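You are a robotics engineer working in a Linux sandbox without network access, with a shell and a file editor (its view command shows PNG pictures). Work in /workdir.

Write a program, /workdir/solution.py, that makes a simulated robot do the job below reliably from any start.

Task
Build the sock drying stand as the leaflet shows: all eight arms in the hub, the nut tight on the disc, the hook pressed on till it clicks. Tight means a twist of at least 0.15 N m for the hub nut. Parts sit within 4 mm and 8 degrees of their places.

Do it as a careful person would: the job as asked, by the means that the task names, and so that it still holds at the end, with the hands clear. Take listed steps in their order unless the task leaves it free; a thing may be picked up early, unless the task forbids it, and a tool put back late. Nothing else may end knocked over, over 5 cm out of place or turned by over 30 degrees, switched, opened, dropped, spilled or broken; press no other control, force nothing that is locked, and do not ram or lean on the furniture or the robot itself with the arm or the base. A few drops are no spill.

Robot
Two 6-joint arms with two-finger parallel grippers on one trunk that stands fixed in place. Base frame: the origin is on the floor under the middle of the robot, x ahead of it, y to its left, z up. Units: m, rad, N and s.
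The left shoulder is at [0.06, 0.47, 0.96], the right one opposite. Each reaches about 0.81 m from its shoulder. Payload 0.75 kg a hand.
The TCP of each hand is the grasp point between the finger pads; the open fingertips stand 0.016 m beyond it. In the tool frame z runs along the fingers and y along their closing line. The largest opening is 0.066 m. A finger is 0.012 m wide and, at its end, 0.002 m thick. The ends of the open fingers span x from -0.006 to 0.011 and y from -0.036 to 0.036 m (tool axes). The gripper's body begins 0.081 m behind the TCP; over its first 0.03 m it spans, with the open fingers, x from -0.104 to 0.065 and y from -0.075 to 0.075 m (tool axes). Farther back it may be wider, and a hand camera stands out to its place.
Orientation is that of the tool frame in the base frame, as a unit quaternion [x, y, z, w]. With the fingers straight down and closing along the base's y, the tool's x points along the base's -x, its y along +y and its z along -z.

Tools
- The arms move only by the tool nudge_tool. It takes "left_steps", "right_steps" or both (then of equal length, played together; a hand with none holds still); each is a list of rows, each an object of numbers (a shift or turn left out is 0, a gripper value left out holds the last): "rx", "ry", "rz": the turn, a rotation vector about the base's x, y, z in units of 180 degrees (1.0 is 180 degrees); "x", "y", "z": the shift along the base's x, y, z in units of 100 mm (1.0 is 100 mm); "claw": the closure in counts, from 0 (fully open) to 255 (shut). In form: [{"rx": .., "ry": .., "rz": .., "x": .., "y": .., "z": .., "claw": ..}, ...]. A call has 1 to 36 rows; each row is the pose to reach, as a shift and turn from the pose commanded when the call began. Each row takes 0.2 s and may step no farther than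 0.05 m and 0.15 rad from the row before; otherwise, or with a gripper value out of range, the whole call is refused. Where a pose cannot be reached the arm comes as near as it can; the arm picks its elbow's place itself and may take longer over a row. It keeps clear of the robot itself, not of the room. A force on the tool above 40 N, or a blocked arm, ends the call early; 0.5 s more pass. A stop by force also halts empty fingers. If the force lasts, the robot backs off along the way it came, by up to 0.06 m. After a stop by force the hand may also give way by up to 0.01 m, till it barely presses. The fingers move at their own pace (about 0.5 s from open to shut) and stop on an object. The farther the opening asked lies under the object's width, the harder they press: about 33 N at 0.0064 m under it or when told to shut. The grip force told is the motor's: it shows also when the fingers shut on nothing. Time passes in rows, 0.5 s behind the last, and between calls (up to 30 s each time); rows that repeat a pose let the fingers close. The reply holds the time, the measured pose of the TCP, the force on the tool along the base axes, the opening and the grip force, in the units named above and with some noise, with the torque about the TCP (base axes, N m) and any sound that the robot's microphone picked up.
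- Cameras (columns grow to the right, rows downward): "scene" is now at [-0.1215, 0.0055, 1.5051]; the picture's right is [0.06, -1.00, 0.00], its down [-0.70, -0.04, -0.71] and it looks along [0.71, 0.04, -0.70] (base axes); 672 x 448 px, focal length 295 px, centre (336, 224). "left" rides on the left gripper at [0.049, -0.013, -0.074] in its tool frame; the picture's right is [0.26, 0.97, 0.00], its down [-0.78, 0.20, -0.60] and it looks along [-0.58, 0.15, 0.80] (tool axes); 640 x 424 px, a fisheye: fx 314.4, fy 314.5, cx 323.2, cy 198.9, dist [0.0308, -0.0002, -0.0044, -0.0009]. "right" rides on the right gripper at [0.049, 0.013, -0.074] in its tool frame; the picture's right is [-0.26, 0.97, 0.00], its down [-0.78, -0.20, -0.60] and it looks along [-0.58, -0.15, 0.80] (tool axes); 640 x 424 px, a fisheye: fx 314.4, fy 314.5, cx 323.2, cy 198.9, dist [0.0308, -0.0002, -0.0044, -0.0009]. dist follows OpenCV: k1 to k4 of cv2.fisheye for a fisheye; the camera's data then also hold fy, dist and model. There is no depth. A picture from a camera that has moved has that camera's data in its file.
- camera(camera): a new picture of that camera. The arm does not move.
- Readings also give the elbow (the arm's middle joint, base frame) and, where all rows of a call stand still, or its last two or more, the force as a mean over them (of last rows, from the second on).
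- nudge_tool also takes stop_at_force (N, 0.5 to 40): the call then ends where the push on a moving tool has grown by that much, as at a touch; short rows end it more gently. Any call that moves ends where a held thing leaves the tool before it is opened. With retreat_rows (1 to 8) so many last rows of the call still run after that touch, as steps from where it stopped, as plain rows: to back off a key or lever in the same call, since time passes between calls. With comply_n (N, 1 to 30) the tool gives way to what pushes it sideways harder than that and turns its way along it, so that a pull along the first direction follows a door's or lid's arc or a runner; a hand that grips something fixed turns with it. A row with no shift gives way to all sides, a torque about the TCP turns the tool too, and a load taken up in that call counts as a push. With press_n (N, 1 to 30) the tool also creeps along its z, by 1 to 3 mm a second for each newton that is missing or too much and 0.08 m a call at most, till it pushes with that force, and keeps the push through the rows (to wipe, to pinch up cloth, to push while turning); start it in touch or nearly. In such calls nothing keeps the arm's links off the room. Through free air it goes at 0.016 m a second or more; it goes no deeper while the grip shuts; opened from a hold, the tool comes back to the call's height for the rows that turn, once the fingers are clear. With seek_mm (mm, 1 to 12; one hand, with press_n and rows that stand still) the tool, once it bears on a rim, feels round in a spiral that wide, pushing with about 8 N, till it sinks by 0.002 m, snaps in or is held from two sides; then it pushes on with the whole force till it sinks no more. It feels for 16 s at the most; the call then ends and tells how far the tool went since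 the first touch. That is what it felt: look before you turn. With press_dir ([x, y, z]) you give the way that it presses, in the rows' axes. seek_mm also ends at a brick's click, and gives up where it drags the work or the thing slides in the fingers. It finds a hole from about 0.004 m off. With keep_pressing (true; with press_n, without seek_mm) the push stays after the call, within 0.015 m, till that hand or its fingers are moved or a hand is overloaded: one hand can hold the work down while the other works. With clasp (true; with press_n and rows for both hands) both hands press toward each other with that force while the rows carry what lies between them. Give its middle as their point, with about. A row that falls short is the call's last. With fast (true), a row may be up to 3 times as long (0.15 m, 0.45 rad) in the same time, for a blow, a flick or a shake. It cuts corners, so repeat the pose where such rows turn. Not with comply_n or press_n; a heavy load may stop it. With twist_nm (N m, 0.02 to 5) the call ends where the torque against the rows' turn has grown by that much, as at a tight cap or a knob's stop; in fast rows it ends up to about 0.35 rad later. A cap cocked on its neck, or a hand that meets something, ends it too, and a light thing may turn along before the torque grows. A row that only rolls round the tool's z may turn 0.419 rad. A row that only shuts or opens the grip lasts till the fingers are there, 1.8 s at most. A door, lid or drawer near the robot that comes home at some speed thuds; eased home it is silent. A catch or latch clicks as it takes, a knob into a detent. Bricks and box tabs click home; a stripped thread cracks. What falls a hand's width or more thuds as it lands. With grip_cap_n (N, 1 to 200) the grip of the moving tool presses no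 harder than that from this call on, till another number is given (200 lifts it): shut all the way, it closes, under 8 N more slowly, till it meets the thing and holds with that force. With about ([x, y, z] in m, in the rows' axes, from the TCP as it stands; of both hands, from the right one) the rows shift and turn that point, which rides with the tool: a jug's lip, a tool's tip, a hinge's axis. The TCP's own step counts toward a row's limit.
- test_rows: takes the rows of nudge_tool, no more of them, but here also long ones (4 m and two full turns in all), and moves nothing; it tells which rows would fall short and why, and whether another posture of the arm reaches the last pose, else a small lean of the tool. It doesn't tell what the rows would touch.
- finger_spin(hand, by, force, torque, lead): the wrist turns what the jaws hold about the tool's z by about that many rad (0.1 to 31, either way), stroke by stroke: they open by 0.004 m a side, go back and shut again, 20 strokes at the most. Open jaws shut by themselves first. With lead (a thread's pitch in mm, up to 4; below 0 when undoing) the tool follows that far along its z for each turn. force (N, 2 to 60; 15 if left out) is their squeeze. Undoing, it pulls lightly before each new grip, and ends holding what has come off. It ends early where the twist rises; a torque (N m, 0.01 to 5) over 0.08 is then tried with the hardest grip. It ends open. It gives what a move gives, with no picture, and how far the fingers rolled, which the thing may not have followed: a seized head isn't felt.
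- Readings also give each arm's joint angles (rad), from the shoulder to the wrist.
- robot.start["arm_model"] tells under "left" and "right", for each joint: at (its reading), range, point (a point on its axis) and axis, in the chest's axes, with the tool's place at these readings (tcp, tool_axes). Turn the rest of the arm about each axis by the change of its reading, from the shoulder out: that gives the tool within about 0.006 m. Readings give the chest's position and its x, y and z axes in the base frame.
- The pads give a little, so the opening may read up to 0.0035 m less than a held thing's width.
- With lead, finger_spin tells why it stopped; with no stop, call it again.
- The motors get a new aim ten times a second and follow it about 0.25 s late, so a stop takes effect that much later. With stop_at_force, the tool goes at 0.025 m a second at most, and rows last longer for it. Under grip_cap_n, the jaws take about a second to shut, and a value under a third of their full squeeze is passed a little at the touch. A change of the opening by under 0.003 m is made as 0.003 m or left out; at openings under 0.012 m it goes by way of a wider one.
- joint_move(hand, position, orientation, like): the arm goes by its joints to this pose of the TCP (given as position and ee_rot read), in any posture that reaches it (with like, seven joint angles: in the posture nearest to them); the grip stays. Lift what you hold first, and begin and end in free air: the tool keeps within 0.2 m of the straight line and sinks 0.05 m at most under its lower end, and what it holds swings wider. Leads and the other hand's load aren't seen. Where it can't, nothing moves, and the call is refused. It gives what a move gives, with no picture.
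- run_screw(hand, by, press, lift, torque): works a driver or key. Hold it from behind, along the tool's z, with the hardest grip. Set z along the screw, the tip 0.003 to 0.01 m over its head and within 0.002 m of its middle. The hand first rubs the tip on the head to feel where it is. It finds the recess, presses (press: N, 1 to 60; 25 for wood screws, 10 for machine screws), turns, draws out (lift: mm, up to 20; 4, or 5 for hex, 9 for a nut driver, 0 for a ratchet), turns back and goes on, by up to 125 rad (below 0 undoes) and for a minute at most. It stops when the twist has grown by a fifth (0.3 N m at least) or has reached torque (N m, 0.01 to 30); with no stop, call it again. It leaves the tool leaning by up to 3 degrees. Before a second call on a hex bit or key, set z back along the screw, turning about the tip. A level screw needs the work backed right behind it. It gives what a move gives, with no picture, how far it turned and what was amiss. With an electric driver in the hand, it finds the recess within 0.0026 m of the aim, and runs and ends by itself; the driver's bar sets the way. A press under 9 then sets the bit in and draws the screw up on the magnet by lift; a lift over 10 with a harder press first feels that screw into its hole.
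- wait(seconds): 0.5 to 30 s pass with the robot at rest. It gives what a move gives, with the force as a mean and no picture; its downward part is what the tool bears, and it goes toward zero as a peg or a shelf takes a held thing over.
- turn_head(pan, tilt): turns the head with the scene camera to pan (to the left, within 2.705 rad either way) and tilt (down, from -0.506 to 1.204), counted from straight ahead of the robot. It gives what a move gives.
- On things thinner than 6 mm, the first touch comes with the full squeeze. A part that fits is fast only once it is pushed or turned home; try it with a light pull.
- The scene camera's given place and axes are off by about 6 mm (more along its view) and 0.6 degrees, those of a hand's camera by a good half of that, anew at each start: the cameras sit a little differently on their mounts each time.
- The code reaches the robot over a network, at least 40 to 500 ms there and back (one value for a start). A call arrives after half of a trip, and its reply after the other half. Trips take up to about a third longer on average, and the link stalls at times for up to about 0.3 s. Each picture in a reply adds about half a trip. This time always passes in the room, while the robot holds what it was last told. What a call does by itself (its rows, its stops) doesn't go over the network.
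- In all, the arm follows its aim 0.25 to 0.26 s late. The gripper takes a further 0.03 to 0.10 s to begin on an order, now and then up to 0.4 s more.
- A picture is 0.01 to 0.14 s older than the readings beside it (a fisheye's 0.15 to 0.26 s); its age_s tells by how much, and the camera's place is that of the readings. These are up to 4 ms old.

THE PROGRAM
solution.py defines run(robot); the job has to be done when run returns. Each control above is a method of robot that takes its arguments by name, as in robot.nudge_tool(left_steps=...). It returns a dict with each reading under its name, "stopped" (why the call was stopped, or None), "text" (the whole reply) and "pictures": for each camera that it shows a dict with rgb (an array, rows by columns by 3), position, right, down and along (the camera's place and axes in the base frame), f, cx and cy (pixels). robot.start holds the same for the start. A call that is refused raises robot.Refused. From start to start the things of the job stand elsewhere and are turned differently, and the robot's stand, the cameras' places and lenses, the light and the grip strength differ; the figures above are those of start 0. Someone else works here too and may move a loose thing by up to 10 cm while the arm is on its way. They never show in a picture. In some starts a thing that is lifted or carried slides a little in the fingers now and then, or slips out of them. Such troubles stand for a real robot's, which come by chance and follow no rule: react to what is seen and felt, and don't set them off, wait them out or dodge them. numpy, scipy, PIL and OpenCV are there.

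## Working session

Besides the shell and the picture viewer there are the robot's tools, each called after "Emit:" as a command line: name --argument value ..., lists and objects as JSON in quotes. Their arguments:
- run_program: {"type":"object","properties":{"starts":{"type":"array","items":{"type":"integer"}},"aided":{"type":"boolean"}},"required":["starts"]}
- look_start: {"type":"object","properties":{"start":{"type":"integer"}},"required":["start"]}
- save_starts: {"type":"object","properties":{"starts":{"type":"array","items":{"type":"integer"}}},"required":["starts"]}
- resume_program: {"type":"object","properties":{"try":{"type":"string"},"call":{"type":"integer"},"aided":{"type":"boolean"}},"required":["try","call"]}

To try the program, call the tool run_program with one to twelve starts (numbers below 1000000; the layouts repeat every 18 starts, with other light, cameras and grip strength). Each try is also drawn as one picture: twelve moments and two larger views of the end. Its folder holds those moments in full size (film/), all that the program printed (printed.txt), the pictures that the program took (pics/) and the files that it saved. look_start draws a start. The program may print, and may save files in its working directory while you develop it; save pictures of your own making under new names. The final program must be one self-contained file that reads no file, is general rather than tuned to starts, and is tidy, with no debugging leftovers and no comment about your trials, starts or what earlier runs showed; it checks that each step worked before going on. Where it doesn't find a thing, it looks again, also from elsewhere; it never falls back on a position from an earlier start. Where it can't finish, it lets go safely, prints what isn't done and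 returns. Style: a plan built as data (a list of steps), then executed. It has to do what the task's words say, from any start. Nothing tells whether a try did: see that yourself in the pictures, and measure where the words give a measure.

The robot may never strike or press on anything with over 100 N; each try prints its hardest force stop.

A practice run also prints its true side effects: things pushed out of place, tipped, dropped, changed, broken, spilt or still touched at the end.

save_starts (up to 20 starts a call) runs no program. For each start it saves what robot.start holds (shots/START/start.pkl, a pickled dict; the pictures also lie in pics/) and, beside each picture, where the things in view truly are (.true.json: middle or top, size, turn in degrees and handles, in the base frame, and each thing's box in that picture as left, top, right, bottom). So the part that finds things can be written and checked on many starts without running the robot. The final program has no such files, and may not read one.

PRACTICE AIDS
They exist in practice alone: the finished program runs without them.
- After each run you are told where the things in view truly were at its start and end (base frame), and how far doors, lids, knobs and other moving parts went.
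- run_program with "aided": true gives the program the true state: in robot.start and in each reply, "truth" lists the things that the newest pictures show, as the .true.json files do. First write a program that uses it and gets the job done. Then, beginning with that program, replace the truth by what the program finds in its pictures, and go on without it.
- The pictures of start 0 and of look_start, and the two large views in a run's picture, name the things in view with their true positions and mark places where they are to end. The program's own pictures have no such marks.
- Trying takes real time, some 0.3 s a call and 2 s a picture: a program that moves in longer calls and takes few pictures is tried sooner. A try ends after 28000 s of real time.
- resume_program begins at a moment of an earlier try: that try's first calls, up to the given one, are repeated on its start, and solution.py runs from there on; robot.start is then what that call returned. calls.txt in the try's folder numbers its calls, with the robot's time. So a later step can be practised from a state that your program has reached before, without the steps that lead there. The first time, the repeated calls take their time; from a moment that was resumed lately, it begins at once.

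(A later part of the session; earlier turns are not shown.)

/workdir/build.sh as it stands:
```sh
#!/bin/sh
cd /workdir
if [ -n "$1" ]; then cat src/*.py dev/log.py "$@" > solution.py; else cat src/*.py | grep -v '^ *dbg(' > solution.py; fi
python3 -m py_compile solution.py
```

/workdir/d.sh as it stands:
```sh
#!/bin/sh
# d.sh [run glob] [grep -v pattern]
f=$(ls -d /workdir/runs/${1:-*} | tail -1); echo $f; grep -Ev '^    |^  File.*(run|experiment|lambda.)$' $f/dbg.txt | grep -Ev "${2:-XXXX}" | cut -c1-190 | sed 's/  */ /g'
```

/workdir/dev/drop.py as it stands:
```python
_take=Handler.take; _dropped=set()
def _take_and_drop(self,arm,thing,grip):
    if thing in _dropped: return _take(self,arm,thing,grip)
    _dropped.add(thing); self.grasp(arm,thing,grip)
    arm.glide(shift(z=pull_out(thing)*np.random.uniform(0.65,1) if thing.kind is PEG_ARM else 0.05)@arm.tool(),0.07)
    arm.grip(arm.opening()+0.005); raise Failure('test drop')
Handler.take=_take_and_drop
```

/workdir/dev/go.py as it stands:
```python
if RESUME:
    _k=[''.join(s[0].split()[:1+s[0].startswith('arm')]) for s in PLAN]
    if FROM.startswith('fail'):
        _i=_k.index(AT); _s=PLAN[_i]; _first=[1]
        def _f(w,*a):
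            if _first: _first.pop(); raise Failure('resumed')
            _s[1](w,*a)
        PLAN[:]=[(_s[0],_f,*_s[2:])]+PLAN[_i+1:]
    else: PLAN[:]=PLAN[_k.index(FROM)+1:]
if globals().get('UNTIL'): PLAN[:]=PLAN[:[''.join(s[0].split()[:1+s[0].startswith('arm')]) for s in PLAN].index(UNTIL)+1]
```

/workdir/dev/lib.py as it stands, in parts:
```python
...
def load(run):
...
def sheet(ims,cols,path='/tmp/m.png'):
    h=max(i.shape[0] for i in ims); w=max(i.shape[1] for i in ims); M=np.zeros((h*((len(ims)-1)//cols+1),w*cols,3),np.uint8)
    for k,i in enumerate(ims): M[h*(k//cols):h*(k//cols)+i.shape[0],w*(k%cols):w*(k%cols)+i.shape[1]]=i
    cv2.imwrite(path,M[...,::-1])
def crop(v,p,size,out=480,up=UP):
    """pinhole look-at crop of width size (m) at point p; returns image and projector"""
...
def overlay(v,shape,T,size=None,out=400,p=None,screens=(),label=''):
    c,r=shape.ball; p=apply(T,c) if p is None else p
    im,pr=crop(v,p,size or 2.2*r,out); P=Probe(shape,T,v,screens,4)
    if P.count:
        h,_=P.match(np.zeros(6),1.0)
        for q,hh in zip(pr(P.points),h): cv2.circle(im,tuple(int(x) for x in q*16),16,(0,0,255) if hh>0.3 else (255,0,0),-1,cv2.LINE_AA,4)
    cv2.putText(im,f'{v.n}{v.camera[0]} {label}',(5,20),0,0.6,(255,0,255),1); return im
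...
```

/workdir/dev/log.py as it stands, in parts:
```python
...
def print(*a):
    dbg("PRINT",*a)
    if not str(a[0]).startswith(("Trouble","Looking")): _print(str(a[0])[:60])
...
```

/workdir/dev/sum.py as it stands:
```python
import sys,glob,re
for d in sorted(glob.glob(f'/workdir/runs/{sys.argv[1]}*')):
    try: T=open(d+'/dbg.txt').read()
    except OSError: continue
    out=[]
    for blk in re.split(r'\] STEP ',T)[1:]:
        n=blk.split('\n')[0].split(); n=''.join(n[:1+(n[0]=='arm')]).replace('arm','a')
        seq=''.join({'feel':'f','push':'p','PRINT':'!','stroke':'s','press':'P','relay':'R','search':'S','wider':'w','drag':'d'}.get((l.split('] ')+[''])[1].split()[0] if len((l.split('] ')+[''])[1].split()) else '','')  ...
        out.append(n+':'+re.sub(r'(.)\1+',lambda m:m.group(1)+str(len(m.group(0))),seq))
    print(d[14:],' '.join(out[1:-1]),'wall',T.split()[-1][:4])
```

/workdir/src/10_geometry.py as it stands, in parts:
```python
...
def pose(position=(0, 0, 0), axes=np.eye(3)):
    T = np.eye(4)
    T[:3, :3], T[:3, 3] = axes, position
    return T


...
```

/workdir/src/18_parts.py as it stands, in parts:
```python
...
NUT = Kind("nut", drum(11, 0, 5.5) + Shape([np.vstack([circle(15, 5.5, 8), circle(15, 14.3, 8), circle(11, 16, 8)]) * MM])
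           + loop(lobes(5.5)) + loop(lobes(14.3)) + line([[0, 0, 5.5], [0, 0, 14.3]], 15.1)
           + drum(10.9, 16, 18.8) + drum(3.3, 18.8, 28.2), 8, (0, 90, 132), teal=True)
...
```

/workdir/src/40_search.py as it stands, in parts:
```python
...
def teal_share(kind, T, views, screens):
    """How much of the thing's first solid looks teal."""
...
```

Emit:
run_program --starts '[4,11,14,9,10,12]' --aided true

```text
start 4: the program ran to its end; ended at 187 s after 101 calls; force stops 0; side effects: none; picture: runs/030_start4/film.png
truly, at the start (base frame, m): sock stand foot middle [0.482, 0.059, 0.767], turned 99.0 degrees; square pole middle [0.539, -0.311, 0.82], turned -91.0 degrees; sock stand hub middle [0.276, -0.286, 0.785], turned -176.0 degrees; peg arm middle [0.402, 0.432, 0.781], turned -108.0 degrees; peg arm middle [0.437, 0.42, 0.781], turned -108.0 degrees; peg arm middle [0.471, 0.409, 0.781], turned -108.0 degrees; peg arm middle [0.505, 0.398, 0.781], turned -108.0 degrees; peg arm middle [0.539, 0.387, 0.781], turned -108.0 degrees; peg arm middle [0.574, 0.376, 0.781], turned -108.0 degrees; peg arm middle [0.608, 0.365, 0.781], turned -108.0 degrees; peg arm middle [0.642, 0.354, 0.781], turned -108.0 degrees; locking disc middle [0.469, -0.198, 0.75], turned 119.0 degrees; hub nut middle [0.447, -0.323, 0.759], turned -35.0 degrees; sock stand hook middle [0.4, -0.221, 0.751], turned -65.0 degrees; arm board middle [0.521, 0.389, 0.768], turned -108.0 degrees; hub board middle [0.45, -0.264, 0.751], turned -91.0 degrees
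truly, at the end (base frame, m): sock stand foot middle [0.345, 0.047, 0.767], turned 106.0 degrees; square pole middle [0.506, -0.395, 0.75], turned -92.0 degrees; sock stand hub middle [0.276, -0.286, 0.785], turned -176.0 degrees; peg arm middle [0.402, 0.432, 0.781], turned -108.0 degrees; peg arm middle [0.437, 0.42, 0.781], turned -108.0 degrees; peg arm middle [0.471, 0.409, 0.781], turned -108.0 degrees; peg arm middle [0.505, 0.398, 0.781], turned -108.0 degrees; peg arm middle [0.539, 0.387, 0.781], turned -108.0 degrees; peg arm middle [0.574, 0.376, 0.781], turned -108.0 degrees; peg arm middle [0.608, 0.365, 0.781], turned -108.0 degrees; peg arm middle [0.642, 0.354, 0.781], turned -108.0 degrees; locking disc middle [0.468, -0.198, 0.75], turned 119.0 degrees; hub nut middle [0.445, -0.323, 0.759], turned -36.0 degrees; sock stand hook middle [0.399, -0.22, 0.751], turned -65.0 degrees
The pole has slipped.
Not done: pole into the foot; hub onto the pole; arm 1 into

start 11: the program ran to its end; ended at 518 s after 268 calls; force stops 0; side effects: sa hub on the floor; picture: runs/030_start11/film.png
truly, at the start (base frame, m): sock stand foot middle [0.486, 0.056, 0.769], turned 100.0 degrees; square pole middle [0.511, -0.359, 0.822], turned -88.0 degrees; sock stand hub middle [0.3, -0.486, 0.768], turned 165.0 degrees; peg arm middle [0.323, 0.284, 0.783], turned -81.0 degrees; peg arm middle [0.359, 0.29, 0.783], turned -81.0 degrees; peg arm middle [0.394, 0.295, 0.783], turned -81.0 degrees; peg arm middle [0.43, 0.301, 0.783], turned -81.0 degrees; peg arm middle [0.465, 0.307, 0.783], turned -81.0 degrees; peg arm middle [0.501, 0.313, 0.783], turned -81.0 degrees; peg arm middle [0.536, 0.319, 0.783], turned -81.0 degrees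; peg arm middle [0.572, 0.325, 0.783], turned -81.0 degrees; locking disc middle [0.413, -0.279, 0.752], turned 35.0 degrees; hub nut middle [0.595, -0.289, 0.753], turned -44.0 degrees; sock stand hook middle [0.294, -0.29, 0.753], turned 3.0 degrees; arm board middle [0.448, 0.3, 0.77], turned -81.0 degrees; hub board middle [0.419, -0.317, 0.753], turned -88.0 degrees
truly, at the end (base frame, m): sock stand foot middle [0.351, 0.04, 0.769], turned 102.0 degrees; square pole middle [0.351, 0.04, 0.83], turned -78.0 degrees; peg arm middle [0.323, 0.284, 0.783], turned -81.0 degrees; peg arm middle [0.359, 0.29, 0.783], turned -81.0 degrees; peg arm middle [0.394, 0.295, 0.783], turned -81.0 degrees; peg arm middle [0.43, 0.301, 0.783], turned -81.0 degrees; peg arm middle [0.465, 0.307, 0.783], turned -81.0 degrees; peg arm middle [0.501, 0.313, 0.783], turned -81.0 degrees; peg arm middle [0.536, 0.319, 0.783], turned -81.0 degrees; peg arm middle [0.572, 0.325, 0.783], turned -81.0 degrees; locking disc middle [0.409, -0.279, 0.752], turned 34.0 degrees; hub nut middle [0.595, -0.289, 0.753], turned -44.0 degrees; sock stand hook middle [0.29, -0.288, 0.753], turned 2.0 degrees
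The pole has slipped.
The hub has slipped.
Not done: hub onto the pole; arm 1 into the hub; arm 2 into

start 14: the program ran to its end; ended at 243 s after 137 calls; force stops 0; side effects: none; picture: runs/030_start14/film.png
truly, at the start (base frame, m): sock stand foot middle [0.494, 0.004, 0.781], turned 47.0 degrees; square pole middle [0.544, -0.379, 0.833], turned -97.0 degrees; sock stand hub middle [0.305, -0.255, 0.799], turned -11.0 degrees; peg arm middle [0.393, 0.269, 0.794], turned -98.0 degrees; peg arm middle [0.429, 0.264, 0.794], turned -98.0 degrees; peg arm middle [0.465, 0.259, 0.794], turned -98.0 degrees; peg arm middle [0.5, 0.253, 0.794], turned -98.0 degrees; peg arm middle [0.536, 0.248, 0.794], turned -98.0 degrees; peg arm middle [0.572, 0.243, 0.794], turned -98.0 degrees; peg arm middle [0.607, 0.238, 0.794], turned -98.0 degrees; peg arm middle [0.643, 0.232, 0.794], turned -98.0 degrees; locking disc middle [0.49, -0.263, 0.763], turned 36.0 degrees; hub nut middle [0.614, -0.335, 0.765], turned 73.0 degrees; sock stand hook middle [0.56, -0.271, 0.765], turned -3.0 degrees; hub board middle [0.46, -0.324, 0.764], turned -97.0 degrees
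truly, at the end (base frame, m): sock stand foot middle [0.377, 0.05, 0.781], turned 53.0 degrees; square pole middle [0.541, -0.399, 0.843], turned -97.0 degrees; sock stand hub middle [0.305, -0.255, 0.799], turned -11.0 degrees; peg arm middle [0.393, 0.269, 0.794], turned -98.0 degrees; peg arm middle [0.429, 0.264, 0.794], turned -98.0 degrees; peg arm middle [0.465, 0.259, 0.794], turned -98.0 degrees; peg arm middle [0.5, 0.253, 0.794], turned -98.0 degrees; peg arm middle [0.536, 0.248, 0.794], turned -98.0 degrees; peg arm middle [0.572, 0.243, 0.794], turned -98.0 degrees; peg arm middle [0.607, 0.238, 0.794], turned -98.0 degrees; peg arm middle [0.643, 0.232, 0.794], turned -98.0 degrees; locking disc middle [0.49, -0.263, 0.763], turned 36.0 degrees; hub nut middle [0.614, -0.335, 0.765], turned 73.0 degrees; sock stand hook middle [0.559, -0.271, 0.765], turned -4.0 degrees
The pole has slipped.
Not done: pole into the foot; hub onto the pole; arm 1 into

start 9: the program ran to its end; ended at 1573 s after 974 calls; force stops 0; side effects: none; picture: runs/030_start9/film.png
truly, at the start (base frame, m): sock stand foot middle [0.465, 0.025, 0.766], turned 145.0 degrees; square pole middle [0.606, -0.349, 0.819], turned -85.0 degrees; sock stand hub middle [0.484, -0.259, 0.793], turned -107.0 degrees; peg arm middle [0.303, 0.291, 0.78], turned -86.0 degrees; peg arm middle [0.339, 0.294, 0.78], turned -86.0 degrees; peg arm middle [0.375, 0.296, 0.78], turned -86.0 degrees; peg arm middle [0.41, 0.299, 0.78], turned -86.0 degrees; peg arm middle [0.446, 0.301, 0.78], turned -86.0 degrees; peg arm middle [0.482, 0.304, 0.78], turned -86.0 degrees; peg arm middle [0.518, 0.307, 0.78], turned -86.0 degrees; peg arm middle [0.554, 0.309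, 0.78], turned -86.0 degrees; locking disc middle [0.355, -0.366, 0.741], turned 121.0 degrees; hub nut middle [0.654, -0.327, 0.752], turned -80.0 degrees; sock stand hook middle [0.587, -0.256, 0.751], turned -24.0 degrees; arm board middle [0.429, 0.296, 0.767], turned -86.0 degrees; hub board middle [0.512, -0.312, 0.75], turned -85.0 degrees
truly, at the end (base frame, m): sock stand foot middle [0.346, 0.042, 0.766], turned 140.0 degrees; square pole middle [0.346, 0.042, 0.827], turned -130.0 degrees; sock stand hub middle [0.346, 0.042, 0.913], turned 49.0 degrees; peg arm middle [0.285, 0.095, 0.908], turned 139.0 degrees; peg arm middle [0.401, 0.102, 0.908], turned 47.0 degrees; peg arm middle [0.35, -0.04, 0.908], turned -87.0 degrees; peg arm middle [0.292, -0.02, 0.909], turned -131.0 degrees; peg arm middle [0.407, -0.012, 0.908], turned -42.0 degrees; peg arm middle [0.341, 0.123, 0.908], turned 93.0 degrees; peg arm middle [0.427, 0.046, 0.908], turned 2.0 degrees; peg arm middle [0.265, 0.036, 0.908], turned -176.0 degrees; locking disc middle [0.346, 0.042, 0.945], turned -27.0 degrees; hub nut middle [0.346, 0.042, 0.964], turned 123.0 degrees; sock stand hook middle [0.345, 0.041, 1.0], turned -162.0 degrees
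The pole has slipped.
The hub has slipped.
The arm has slipped.
The arm has slipped.
The arm has slipped.
The arm has slipped.
The arm has slipped.
The arm has slipped.
The arm has slipped.
The arm has slipped.
The disc has slipped.
The nut has slipped.
The nut has slipped.
The hook has slipped.
The stand is built.

start 10: the program ran to its end; ended at 286 s after 142 calls; force stops 0; side effects: none; picture: runs/030_start10/film.png
truly, at the start (base frame, m): sock stand foot middle [0.476, 0.064, 0.78], turned -173.0 degrees; square pole middle [0.538, -0.276, 0.833], turned -79.0 degrees; sock stand hub middle [0.354, -0.228, 0.806], turned 24.0 degrees; peg arm middle [0.299, 0.333, 0.794], turned -95.0 degrees; peg arm middle [0.335, 0.33, 0.794], turned -95.0 degrees; peg arm middle [0.37, 0.326, 0.794], turned -95.0 degrees; peg arm middle [0.406, 0.323, 0.794], turned -95.0 degrees; peg arm middle [0.442, 0.32, 0.794], turned -95.0 degrees; peg arm middle [0.478, 0.317, 0.794], turned -95.0 degrees; peg arm middle [0.514, 0.314, 0.794], turned -95.0 degrees; peg arm middle [0.55, 0.311, 0.794], turned -95.0 degrees; locking disc middle [0.447, -0.25, 0.763], turned -31.0 degrees; hub nut middle [0.339, -0.379, 0.764], turned 87.0 degrees; sock stand hook middle [0.598, -0.249, 0.756], turned -94.0 degrees; hub board middle [0.442, -0.249, 0.764], turned -79.0 degrees; arm board middle [0.424, 0.318, 0.781], turned -95.0 degrees
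truly, at the end (base frame, m): sock stand foot middle [0.363, 0.042, 0.78], turned -173.0 degrees; square pole middle [0.363, 0.042, 0.841], turned -83.0 degrees; sock stand hub middle [0.351, -0.228, 0.806], turned 24.0 degrees; peg arm middle [0.299, 0.333, 0.794], turned -95.0 degrees; peg arm middle [0.335, 0.33, 0.794], turned -95.0 degrees; peg arm middle [0.37, 0.326, 0.794], turned -95.0 degrees; peg arm middle [0.406, 0.323, 0.794], turned -95.0 degrees; peg arm middle [0.442, 0.32, 0.794], turned -95.0 degrees; peg arm middle [0.478, 0.317, 0.794], turned -95.0 degrees; peg arm middle [0.514, 0.314, 0.794], turned -95.0 degrees; peg arm middle [0.55, 0.311, 0.794], turned -95.0 degrees; locking disc middle [0.444, -0.25, 0.763], turned -31.0 degrees; hub nut middle [0.339, -0.379, 0.764], turned 87.0 degrees; sock stand hook middle [0.598, -0.249, 0.756], turned -94.0 degrees; arm board middle [0.424, 0.318, 0.781], turned -95.0 degrees
The pole has slipped.
Not done: hub onto the pole; arm 1 into the hub; arm 2 into

start 12: the program ran to its end; ended at 1659 s after 1026 calls; force stops 0; side effects: none; picture: runs/030_start12/film.png
truly, at the start (base frame, m): sock stand foot middle [0.366, 0.004, 0.77], turned 27.0 degrees; square pole middle [0.517, -0.328, 0.823], turned -81.0 degrees; sock stand hub middle [0.438, -0.251, 0.797], turned 55.0 degrees; peg arm middle [0.258, 0.255, 0.784], turned -91.0 degrees; peg arm middle [0.293, 0.255, 0.784], turned -91.0 degrees; peg arm middle [0.329, 0.254, 0.784], turned -91.0 degrees; peg arm middle [0.365, 0.254, 0.784], turned -91.0 degrees; peg arm middle [0.401, 0.253, 0.784], turned -91.0 degrees; peg arm middle [0.437, 0.253, 0.784], turned -91.0 degrees; peg arm middle [0.473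, 0.252, 0.784], turned -91.0 degrees; peg arm middle [0.509, 0.252, 0.784], turned -91.0 degrees; locking disc middle [0.545, -0.213, 0.751], turned 27.0 degrees; hub nut middle [0.29, -0.344, 0.756], turned 141.0 degrees; sock stand hook middle [0.296, -0.419, 0.747], turned 20.0 degrees; arm board middle [0.383, 0.249, 0.771], turned -91.0 degrees; hub board middle [0.421, -0.299, 0.754], turned -81.0 degrees
truly, at the end (base frame, m): sock stand foot middle [0.295, 0.013, 0.77], turned 16.0 degrees; square pole middle [0.295, 0.013, 0.831], turned -74.0 degrees; sock stand hub middle [0.295, 0.013, 0.917], turned 106.0 degrees; peg arm middle [0.224, 0.052, 0.91], turned 151.0 degrees; peg arm middle [0.272, 0.091, 0.91], turned 106.0 degrees; peg arm middle [0.217, -0.009, 0.91], turned -164.0 degrees; peg arm middle [0.317, -0.065, 0.91], turned -74.0 degrees; peg arm middle [0.373, 0.035, 0.91], turned 16.0 degrees; peg arm middle [0.365, -0.027, 0.91], turned -29.0 degrees; peg arm middle [0.256, -0.058, 0.91], turned -119.0 degrees; peg arm middle [0.334, 0.084, 0.91], turned 61.0 degrees; locking disc middle [0.295, 0.013, 0.949], turned 12.0 degrees; hub nut middle [0.261, -0.374, 0.752], turned -24.0 degrees; sock stand hook middle [0.296, -0.419, 0.747], turned 20.0 degrees
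The pole has slipped.
The hub has slipped.
The arm has slipped.
The arm has slipped.
The arm has slipped.
The arm has slipped.
The arm has slipped.
The arm has slipped.
The arm has slipped.
The arm has slipped.
The arm has slipped.
The disc has slipped.
The nut has slipped.
Not done: nut tight on the disc; hook pressed on till it cli
```

```bash
cd /workdir; python3 dev/sum.py 030; for s in 4 14; do ./d.sh 030_start$s 'feel|travel|settled|MARK|\] $' | sed -n '/test drop/,$p' | cut -c1-130 | head -34; done
```

```text
030_start10 place:d3 pole:!2f7p4 hub:!6 wall 415.
030_start11 place:d4 pole:!2f2p3 hub:!2Sw!S3!S6w!S4!S4! wall 622.
030_start12 place:d2 pole:!2f10p5 hub:!2f6p3 a1:!4wf3pw a2:!2f3p a3:!2Sf4p2 a4:!2Sf2p a5:w2!2w2f4p2 a6:w!2Sf18!f2p2 a7:w!2Sf4p a8:w!2Sf4p2 disc:!2Sf6p2 nut:!2S9!S9!S9!S9!S9! wall 1826
030_start14 place:d4 pole:!2S!w!S!3 wall 367.
030_start4 place:d4 pole:!2S!5 wall 326.
030_start9 place:d3 pole:!2w3f6p7 hub:!2Sf2p3 a1:!2f3p3 a2:!2Sf4p2 a3:!2wf2p a4:!2f5p2 a5:!2w2f3p2 a6:!2w2f8p6 a7:!2f3p3 a8:w!2Sf2p2 disc:!2Swf9p2 nut:S5!2S2w!2Swf3ps13 hook:!2Sf4pP5 wall 1956
[93 v33 169s] PRINT Trouble with 'pole into the foot': test drop.
[94 v33 170s] PRINT The pole has slipped.
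[100 v36 179s] refit pole m 0.13 s 50 -2.2 -1.8 1.5 7.3 39.4 2.3 
[100 v36 179s] refit pole m 0.08 s 23 -2.0 0.3 -0.8 -11.2 3.6 1.8 
[100 v36 179s] search pole m 0.58 s 207 497.7 -470.8 745.7
[100 v36 179s] sits -538.0 -6.5 -6.4 1365.2 826.0 1020.6
[100 v36 179s] foot from 346.6 45.7 737.0 to None [0.513, 0.589]
[100 v36 179s] fetch pole None
[100 v36 179s] PRINT Trouble with 'pole into the foot': no grip brings the pole to its place.
[100 v36 179s] sits -538.0 -6.5 -6.4 1365.2 826.0 1020.6
[100 v36 179s] foot from 346.6 45.7 737.0 to None [0.513, 0.589]
[100 v36 179s] fetch pole None
[100 v36 179s] PRINT Trouble with 'pole into the foot': no grip brings the pole to its place.
[100 v36 179s] sits -538.0 -6.5 -6.4 1365.2 826.0 1020.6
[100 v36 179s] foot from 346.6 45.7 737.0 to None [0.513, 0.589]
[100 v36 179s] fetch pole None
[100 v36 179s] PRINT Trouble with 'pole into the foot': no grip brings the pole to its place.
[100 v36 179s] sits -538.0 -6.5 -6.4 1365.2 826.0 1020.6
[100 v36 179s] foot from 346.6 45.7 737.0 to None [0.513, 0.589]
[100 v36 179s] fetch pole None
[100 v36 179s] PRINT Trouble with 'pole into the foot': no grip brings the pole to its place.
[100 v36 179s] sits -538.0 -6.5 -6.4 1365.2 826.0 1020.6
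[100 v36 179s] foot from 346.6 45.7 737.0 to None [0.513, 0.589]
[100 v36 179s] fetch pole None
[100 v36 179s] PRINT Trouble with 'pole into the foot': no grip brings the pole to its place.
[100 v36 179s] STEP hands clear
[101 v36 187s] PRINT Not done: pole into the foot; hub onto the pole; arm 1 into the hub; arm 2 into the hub; arm 3 into the hub; 
[101 v36 187s] cpu 69.24515254 wall 326.6202714443207
[107 v35 188s] PRINT Trouble with 'pole into the foot': test drop.
[108 v35 189s] PRINT The pole has slipped.
[114 v38 197s] refit pole m 0.06 s 33 1.8 -1.3 -1.0 -10.5 -5.1 5.1 
[114 v38 197s] refit pole m 0.05 s 22 0.7 -1.2 0.8 -9.5 3.5 -9.7 
[114 v38 197s] search pole m 0.41 s 130 571.9 -418.0 770.0
[114 v38 197s] sits -268.0 -432.3 3.3 699.1 -1949.2 -2054.2
[114 v38 197s] foot from 375.8 51.3 750.3 to None [0.524, 0.609]
[114 v38 197s] fetch pole (2.5330900212094236, 1, 29, [0, 1])
[114 v38 197s] grasp pole right lean 80 x up 0.98 skew 0 cost 0.4
[116 v39 201s] refit pole m 0.20 s 36 0.7 4.3 0.7 -3.0 -4.3 -1.6 
[116 v39 201s] PRINT Trouble with 'pole into the foot': the pole is not where it was.
[122 v42 211s] refit pole m 0.32 s 121 -0.4 -0.3 -1.4 63.4 -11.4 -1.3 
[122 v42 211s] sits -268.5 -432.1 1.9 772.1 -1956.0 -2087.8
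[122 v42 211s] foot from 375.8 51.3 750.3 to None [0.524, 0.609]
[122 v42 211s] fetch pole (2.665988392499151, 1, 29, [0, 1])
[122 v42 211s] grasp pole right lean 80 x up 0.98 skew 0 cost 0.4
[124 v43 215s] wider m 0.27 s 58 -3.8 -11.0 1.7 -25.0 -5.4 3.8
[124 v43 215s] refit pole m 0.27 s 58 -3.8 -11.0 1.7 -25.0 -5.4 3.8 
[124 v43 215s] PRINT Trouble with 'pole into the foot': the pole is not where it was.
[130 v46 225s] refit pole m 0.25 s 98 2.1 1.2 -2.9 24.3 0.1 2.2 
[130 v46 225s] refit pole m 0.05 s 20 1.7 -1.1 1.3 -18.6 -12.6 12.0 
[130 v46 225s] search pole m 0.33 s 59 449.8 -399.0 748.1
[136 v49 236s] refit pole m 0.30 s 206 1.9 0.9 -2.6 29.8 -1.1 1.7 
[136 v49 236s] sits -266.6 -433.1 -0.7 806.4 -1952.5 -2105.9
[136 v49 236s] foot from 375.8 51.3 750.3 to None [0.524, 0.609]
[136 v49 236s] fetch pole None
[136 v49 236s] PRINT Trouble with 'pole into the foot': no grip brings the pole to its place.
[136 v49 236s] sits -266.6 -433.1 -0.7 806.4 -1952.5 -2105.9
[136 v49 236s] foot from 375.8 51.3 750.3 to None [0.524, 0.609]
[136 v49 236s] fetch pole None
[136 v49 236s] PRINT Trouble with 'pole into the foot': no grip brings the pole to its place.
[136 v49 236s] sits -266.6 -433.1 -0.7 806.4 -1952.5 -2105.9
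[136 v49 236s] foot from 375.8 51.3 750.3 to None [0.524, 0.609]
[136 v49 236s] fetch pole None
```

```bash
cd /workdir && cat > dev/after.sh <<'E'
#!/bin/sh
# after.sh RUN pattern n : compact log from the first match on
/workdir/d.sh "$1" 'feel|travel|settled|MARK|\] $|foot from|sits|push |roll ' | sed -n "/$2/,\$p" | sed "s/PRINT Trouble with '[^']*'/!!/" | cut -c1-110 | awk '{k=$0; sub(/^[^]]*]/,"",k); if(!s[k]++)print}' | head -${3:-20}
E
chmod +x dev/after.sh; dev/after.sh 030_start10 'STEP hub' 8; dev/after.sh 030_start11 'STEP hub' 16;  dev/after.sh 030_start12 'STEP nut' 14; dev/after.sh 030_start9 'STEP nut' 30; cat > /tmp/a.py <<'E'
exec(open('/workdir/dev/lib.py').read())
ims=[]
for run,ns in (('030_start4',(34,35)),('030_start14',(36,38,39))):
    L,V,D=load(run); ims+=[cv2.resize(V[n].rgb,(480,318)) for n in ns]
sheet(ims,3)
E
python3 /tmp/a.py
```

```text
[138 v44 262s] STEP hub onto the pole
[138 v44 262s] fetch hub None
[138 v44 262s] !!: no grip brings the hub to its place.
[140 v44 267s] STEP hands clear
[142 v44 285s] PRINT Not done: hub onto the pole; arm 1 into the hub; arm 2 into the hub; arm 3 into the hub; 
[142 v44 285s] cpu 74.240630085 wall 415.4959809780121
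[137 v44 248s] STEP hub onto the pole
[137 v44 248s] fetch hub (0.6459497335120785, 1, 58, [0, 3])
[137 v44 248s] grasp hub right lean 40 x up 0.64 skew 0 cost 0.1
[140 v45 262s] refit hub m 0.49 s 156 -1.3 0.2 1.8 19.4 -66.1 19.6 
[145 v45 268s] shut 0.0569 33.4 -1.1 1.1 -0.4 6.9 -0.4 1.2
[147 v45 272s] !!: test drop.
[148 v45 273s] TEXT ['heard: thud']
[148 v45 273s] PRINT The hub has slipped.
[154 v48 281s] refit hub m 0.03 s 18 -0.5 0.1 0.8 14.4 1.2 3.6 
[154 v48 281s] search hub m 0.43 s 79 470.7 -337.9 767.9
[154 v48 281s] fetch hub (0.6809680591843207, 1, 33, [0, 3])
[156 v49 287s] wider m 0.06 s 24 1.1 -9.1 -3.0 -4.7 -1.8 112.4
[156 v49 287s] refit hub m 0.06 s 24 1.1 -9.1 -3.0 -4.7 -1.8 112.4 
[156 v49 287s] !!: the hub is not where it was.
[162 v52 297s] refit hub m 0.06 s 32 -0.3 -1.2 -3.3 -41.3 -7.0 8.9 
[162 v52 297s] search hub m 0.13 s 30 360.6 -269.5 769.2
[735 v167 1112s] STEP nut tight on the disc
[735 v167 1112s] fetch nut (0.39333615155099233, 1, 185, [0, 16])
[735 v167 1112s] grasp nut right lean 20 x up 0.34 skew 0 cost 0.2
[738 v168 1127s] refit nut m 0.38 s 52 -1.5 0.5 -0.6 9.3 -1.6 16.6 
[743 v168 1133s] shut 0.0291 33.2 0.8 0.5 -0.1 0.6 -2.0 1.1
[745 v168 1136s] !!: test drop.
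[746 v168 1137s] PRINT The nut has slipped.
[752 v171 1146s] refit nut m 0.03 s 13 -0.7 -1.8 0.7 -2.1 0.9 0.2 
[752 v171 1146s] search nut m 0.24 s 52 261.3 -376.9 741.8
[758 v174 1155s] refit nut m 0.03 s 14 -0.7 -1.8 0.7 -2.0 -0.6 -0.2 
[758 v174 1155s] search nut m 0.24 s 78 261.2 -377.4 742.9
[764 v177 1166s] refit nut m 0.03 s 15 -0.8 -1.9 0.4 -1.2 5.6 -1.7 
[764 v177 1166s] search nut m 0.00 s 0 False
[770 v180 1178s] refit nut m 0.01 s 3 -1.2 -0.7 -0.3 -0.6 4.6 0.1 
[646 v157 1033s] STEP nut tight on the disc
[653 v160 1050s] search nut m 0.00 s 0 False
[679 v172 1104s] search nut m 0.46 s 52 654.8 -327.3 736.5
[679 v172 1104s] fetch nut (0.8488443945012321, 1, 189, [0, 16])
[679 v172 1104s] grasp nut right lean 20 x up -0.34 skew 0 cost 0.2
[681 v173 1111s] refit nut m 0.41 s 55 0.3 -0.7 0.3 2.7 5.6 -5.3 
[688 v173 1118s] shut 0.0299 32.9 0.6 0.4 0.0 2.2 -1.7 3.3
[690 v173 1121s] !!: test drop.
[691 v173 1122s] PRINT The nut has slipped.
[698 v176 1140s] refit nut m 0.03 s 12 -1.5 0.9 -0.2 1.3 4.5 -1.2 
[704 v179 1150s] refit nut m 0.03 s 12 -1.4 1.0 0.5 3.3 2.8 -1.1 
[704 v179 1150s] search nut m 0.37 s 76 667.2 -366.1 753.4
[704 v179 1150s] fetch nut (2.725734423643285, 1, 143, [0, 2])
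[704 v179 1150s] grasp nut right lean 60 x up -0.87 skew 0 cost 1.4
[707 v180 1162s] refit nut m 0.37 s 44 0.2 -1.0 0.4 -3.4 12.4 -2.3 
[714 v180 1169s] shut 0.0296 33.1 0.0 0.0 -1.7 -10.4 2.9 1.7
[720 v182 1187s] wider m 0.51 s 91 -0.5 0.7 -0.9 -24.6 -1.3 -0.2
[720 v182 1187s] refit nut m 0.46 s 78 -0.3 0.3 -0.7 -6.7 3.0 0.0 
[720 v182 1187s] !!: the nut is not to be seen in the fingers.
[737 v185 1220s] refit nut m 0.05 s 12 0.2 -2.0 -1.7 -0.2 2.5 3.8 
[737 v185 1220s] search nut m 0.52 s 97 679.2 -370.4 737.6
[737 v185 1220s] fetch nut (0.9919509160827075, 1, 189, [0, 16])
[739 v186 1225s] refit nut m 0.39 s 58 0.8 0.1 -0.2 4.0 7.8 -8.2 
[746 v186 1232s] shut 0.0292 32.6 0.5 2.1 0.4 7.6 5.0 -6.2
[751 v188 1246s] wider m 0.37 s 90 -0.2 -0.1 -2.4 -15.2 9.4 -1.1
[751 v188 1246s] refit nut m 0.36 s 86 -0.5 -0.4 -1.9 -10.3 6.8 -0.5 
[751 v188 1246s] refit disc m 0.67 s 125 0.2 0.3 1.0 -3.8 4.8 1.8 
[758 v191 1258s] refit nut m 0.40 s 103 0.2 0.4 -0.4 4.1 -1.7 0.1 
[758 v191 1258s] refit disc m 0.63 s 154 0.1 -0.1 0.1 -0.7 2.2 1.2 
[769 v193 1268s] refit disc m 0.66 s 97 0.0 0.0 -0.6 1.8 -1.4 1.1 
```

View /tmp/m.png

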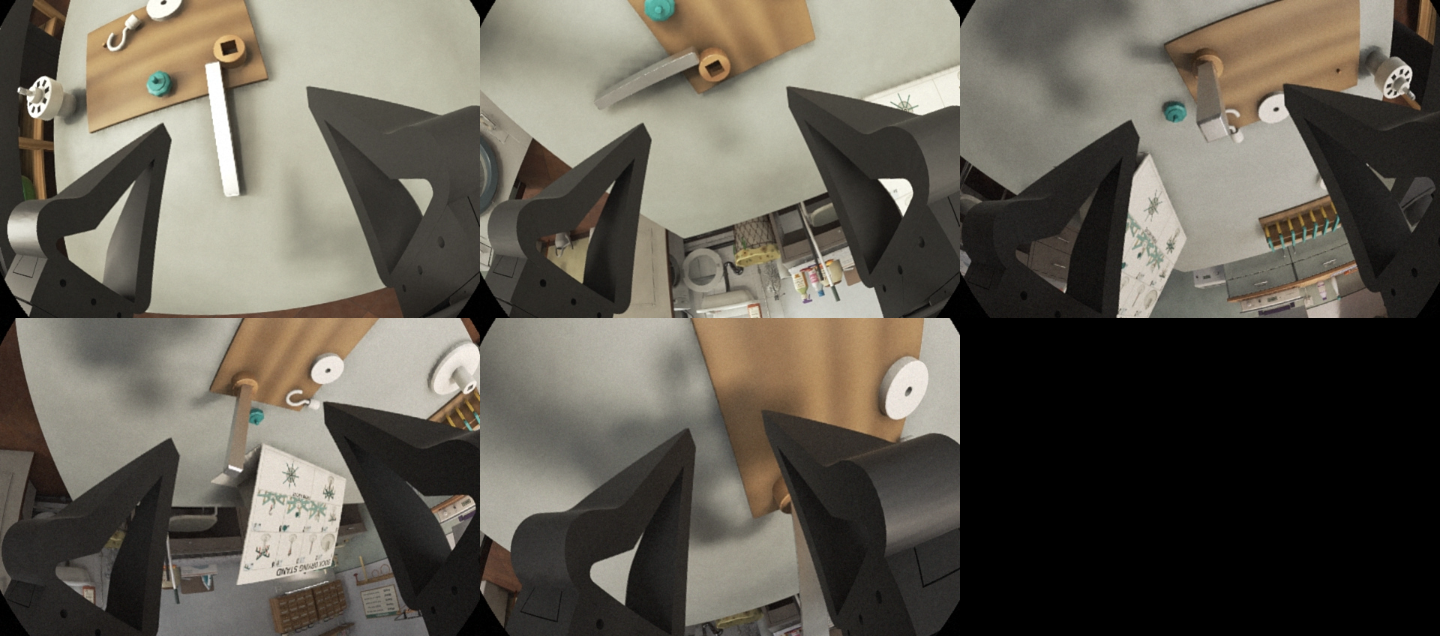

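```bash
cd /workdir && for s in 10 9 12 4; do ./d.sh 030_start$s | sed '/MARK find/q' | grep -E 'search|agree' | cut -c1-100 | sed 's/^[^]]*] search//' | tr '\n' ';' | cut -c100-; echo; done; cat > /tmp/a.py <<'E'
exec(open('/workdir/dev/lib.py').read())
ims=[]
for run,ns in (('030_start12',(168,169,170,171)),('030_start9',(173,180,181,182))):
    L,V,D=load(run)
    for n in ns:
        v=V[n]; t=[t for t in v.truth if t['name']=='hub nut']; F=[v.pose@T for k,T,m in v.fits if k=='nut' and m>0.2]
        if F: ims.append(overlay(v,NUT.shape,F[-1],0.06,350)); print(n,teal_share(NUT,F[-1],[v],[]))
        elif t: ims.append(crop(v,np.array(t[0]['centre']),0.07,350)[0]); print(t[0])
sheet(ims,4)
E
python3 /tmp/a.py
```

```text
8; foot m 0.56 s 630 473.4 70.8 748.6; full rack m 0.55 s 3438 418.0 323.9 747.3; hub board m 0.57 s 628 442.7 -242.9 748.3; leaflet m 0.74 s 671 784.5 -19.6 750.1; hub m 0.38 s 213 331.7 350.7 793.3; disc m 0.74 s 225 448.4 -243.5 756.7; nut m 0.45 s 125 342.9 -374.0 749.0; hook m 0.66 s 131 629.1 -241.5 760.6;

4; foot m 0.55 s 586 465.5 25.3 736.5; full rack m 0.56 s 3325 429.1 297.6 734.9; hub board m 0.64 s 664 512.6 -312.2 736.2; leaflet m 0.80 s 737 793.4 -70.7 738.5; hub m 0.69 s 589 485.0 -258.5 745.4; disc m 0.74 s 194 355.3 -366.8 736.2; nut m 0.32 s 67 651.2 -325.0 756.4; hook m 0.81 s 204 599.5 -228.3 755.8;

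2; foot m 0.57 s 727 368.3 1.5 739.5; full rack m 0.52 s 2775 386.9 247.4 738.7; hub board m 0.49 s 534 420.5 -301.5 738.3; leaflet m 0.75 s 482 723.7 -2.4 740.3; hub m 0.50 s 411 438.5 -254.4 747.6; disc m 0.68 s 205 543.9 -217.5 744.8; nut m 0.36 s 100 291.3 -345.6 741.5; hook m 0.47 s 78 284.7 -393.6 749.3;

1; foot m 0.53 s 579 482.4 58.7 737.5; full rack m 0.57 s 2787 521.4 389.2 736.8; hub board m 0.61 s 664 450.9 -264.8 736.9; leaflet m 0.74 s 624 854.8 37.8 739.3; hub m 0.60 s 406 277.1 -287.5 737.6; disc m 0.72 s 189 470.4 -198.4 745.7; nut m 0.53 s 188 448.7 -323.9 745.7; hook m 0.81 s 204 427.7 -208.7 756.3;

168 0.975609756097561
{'name': 'hub nut', 'centre': [0.261, -0.374, 0.752], 'size': [0.031, 0.031, 0.029], 'yaw': -24.0, 'tilt': 135, 'foot_top_z': [0.727, 0.777]}
{'name': 'hub nut', 'centre': [0.261, -0.374, 0.752], 'size': [0.031, 0.031, 0.029], 'yaw': -24.0, 'tilt': 135, 'foot_top_z': [0.727, 0.777]}
{'name': 'hub nut', 'centre': [0.261, -0.374, 0.752], 'size': [0.031, 0.031, 0.029], 'yaw': -24.0, 'tilt': 135, 'foot_top_z': [0.727, 0.777]}
173 0.975609756097561
180 0.8048780487804879
181 0.16666666666666666
182 0.21951219512195122
```

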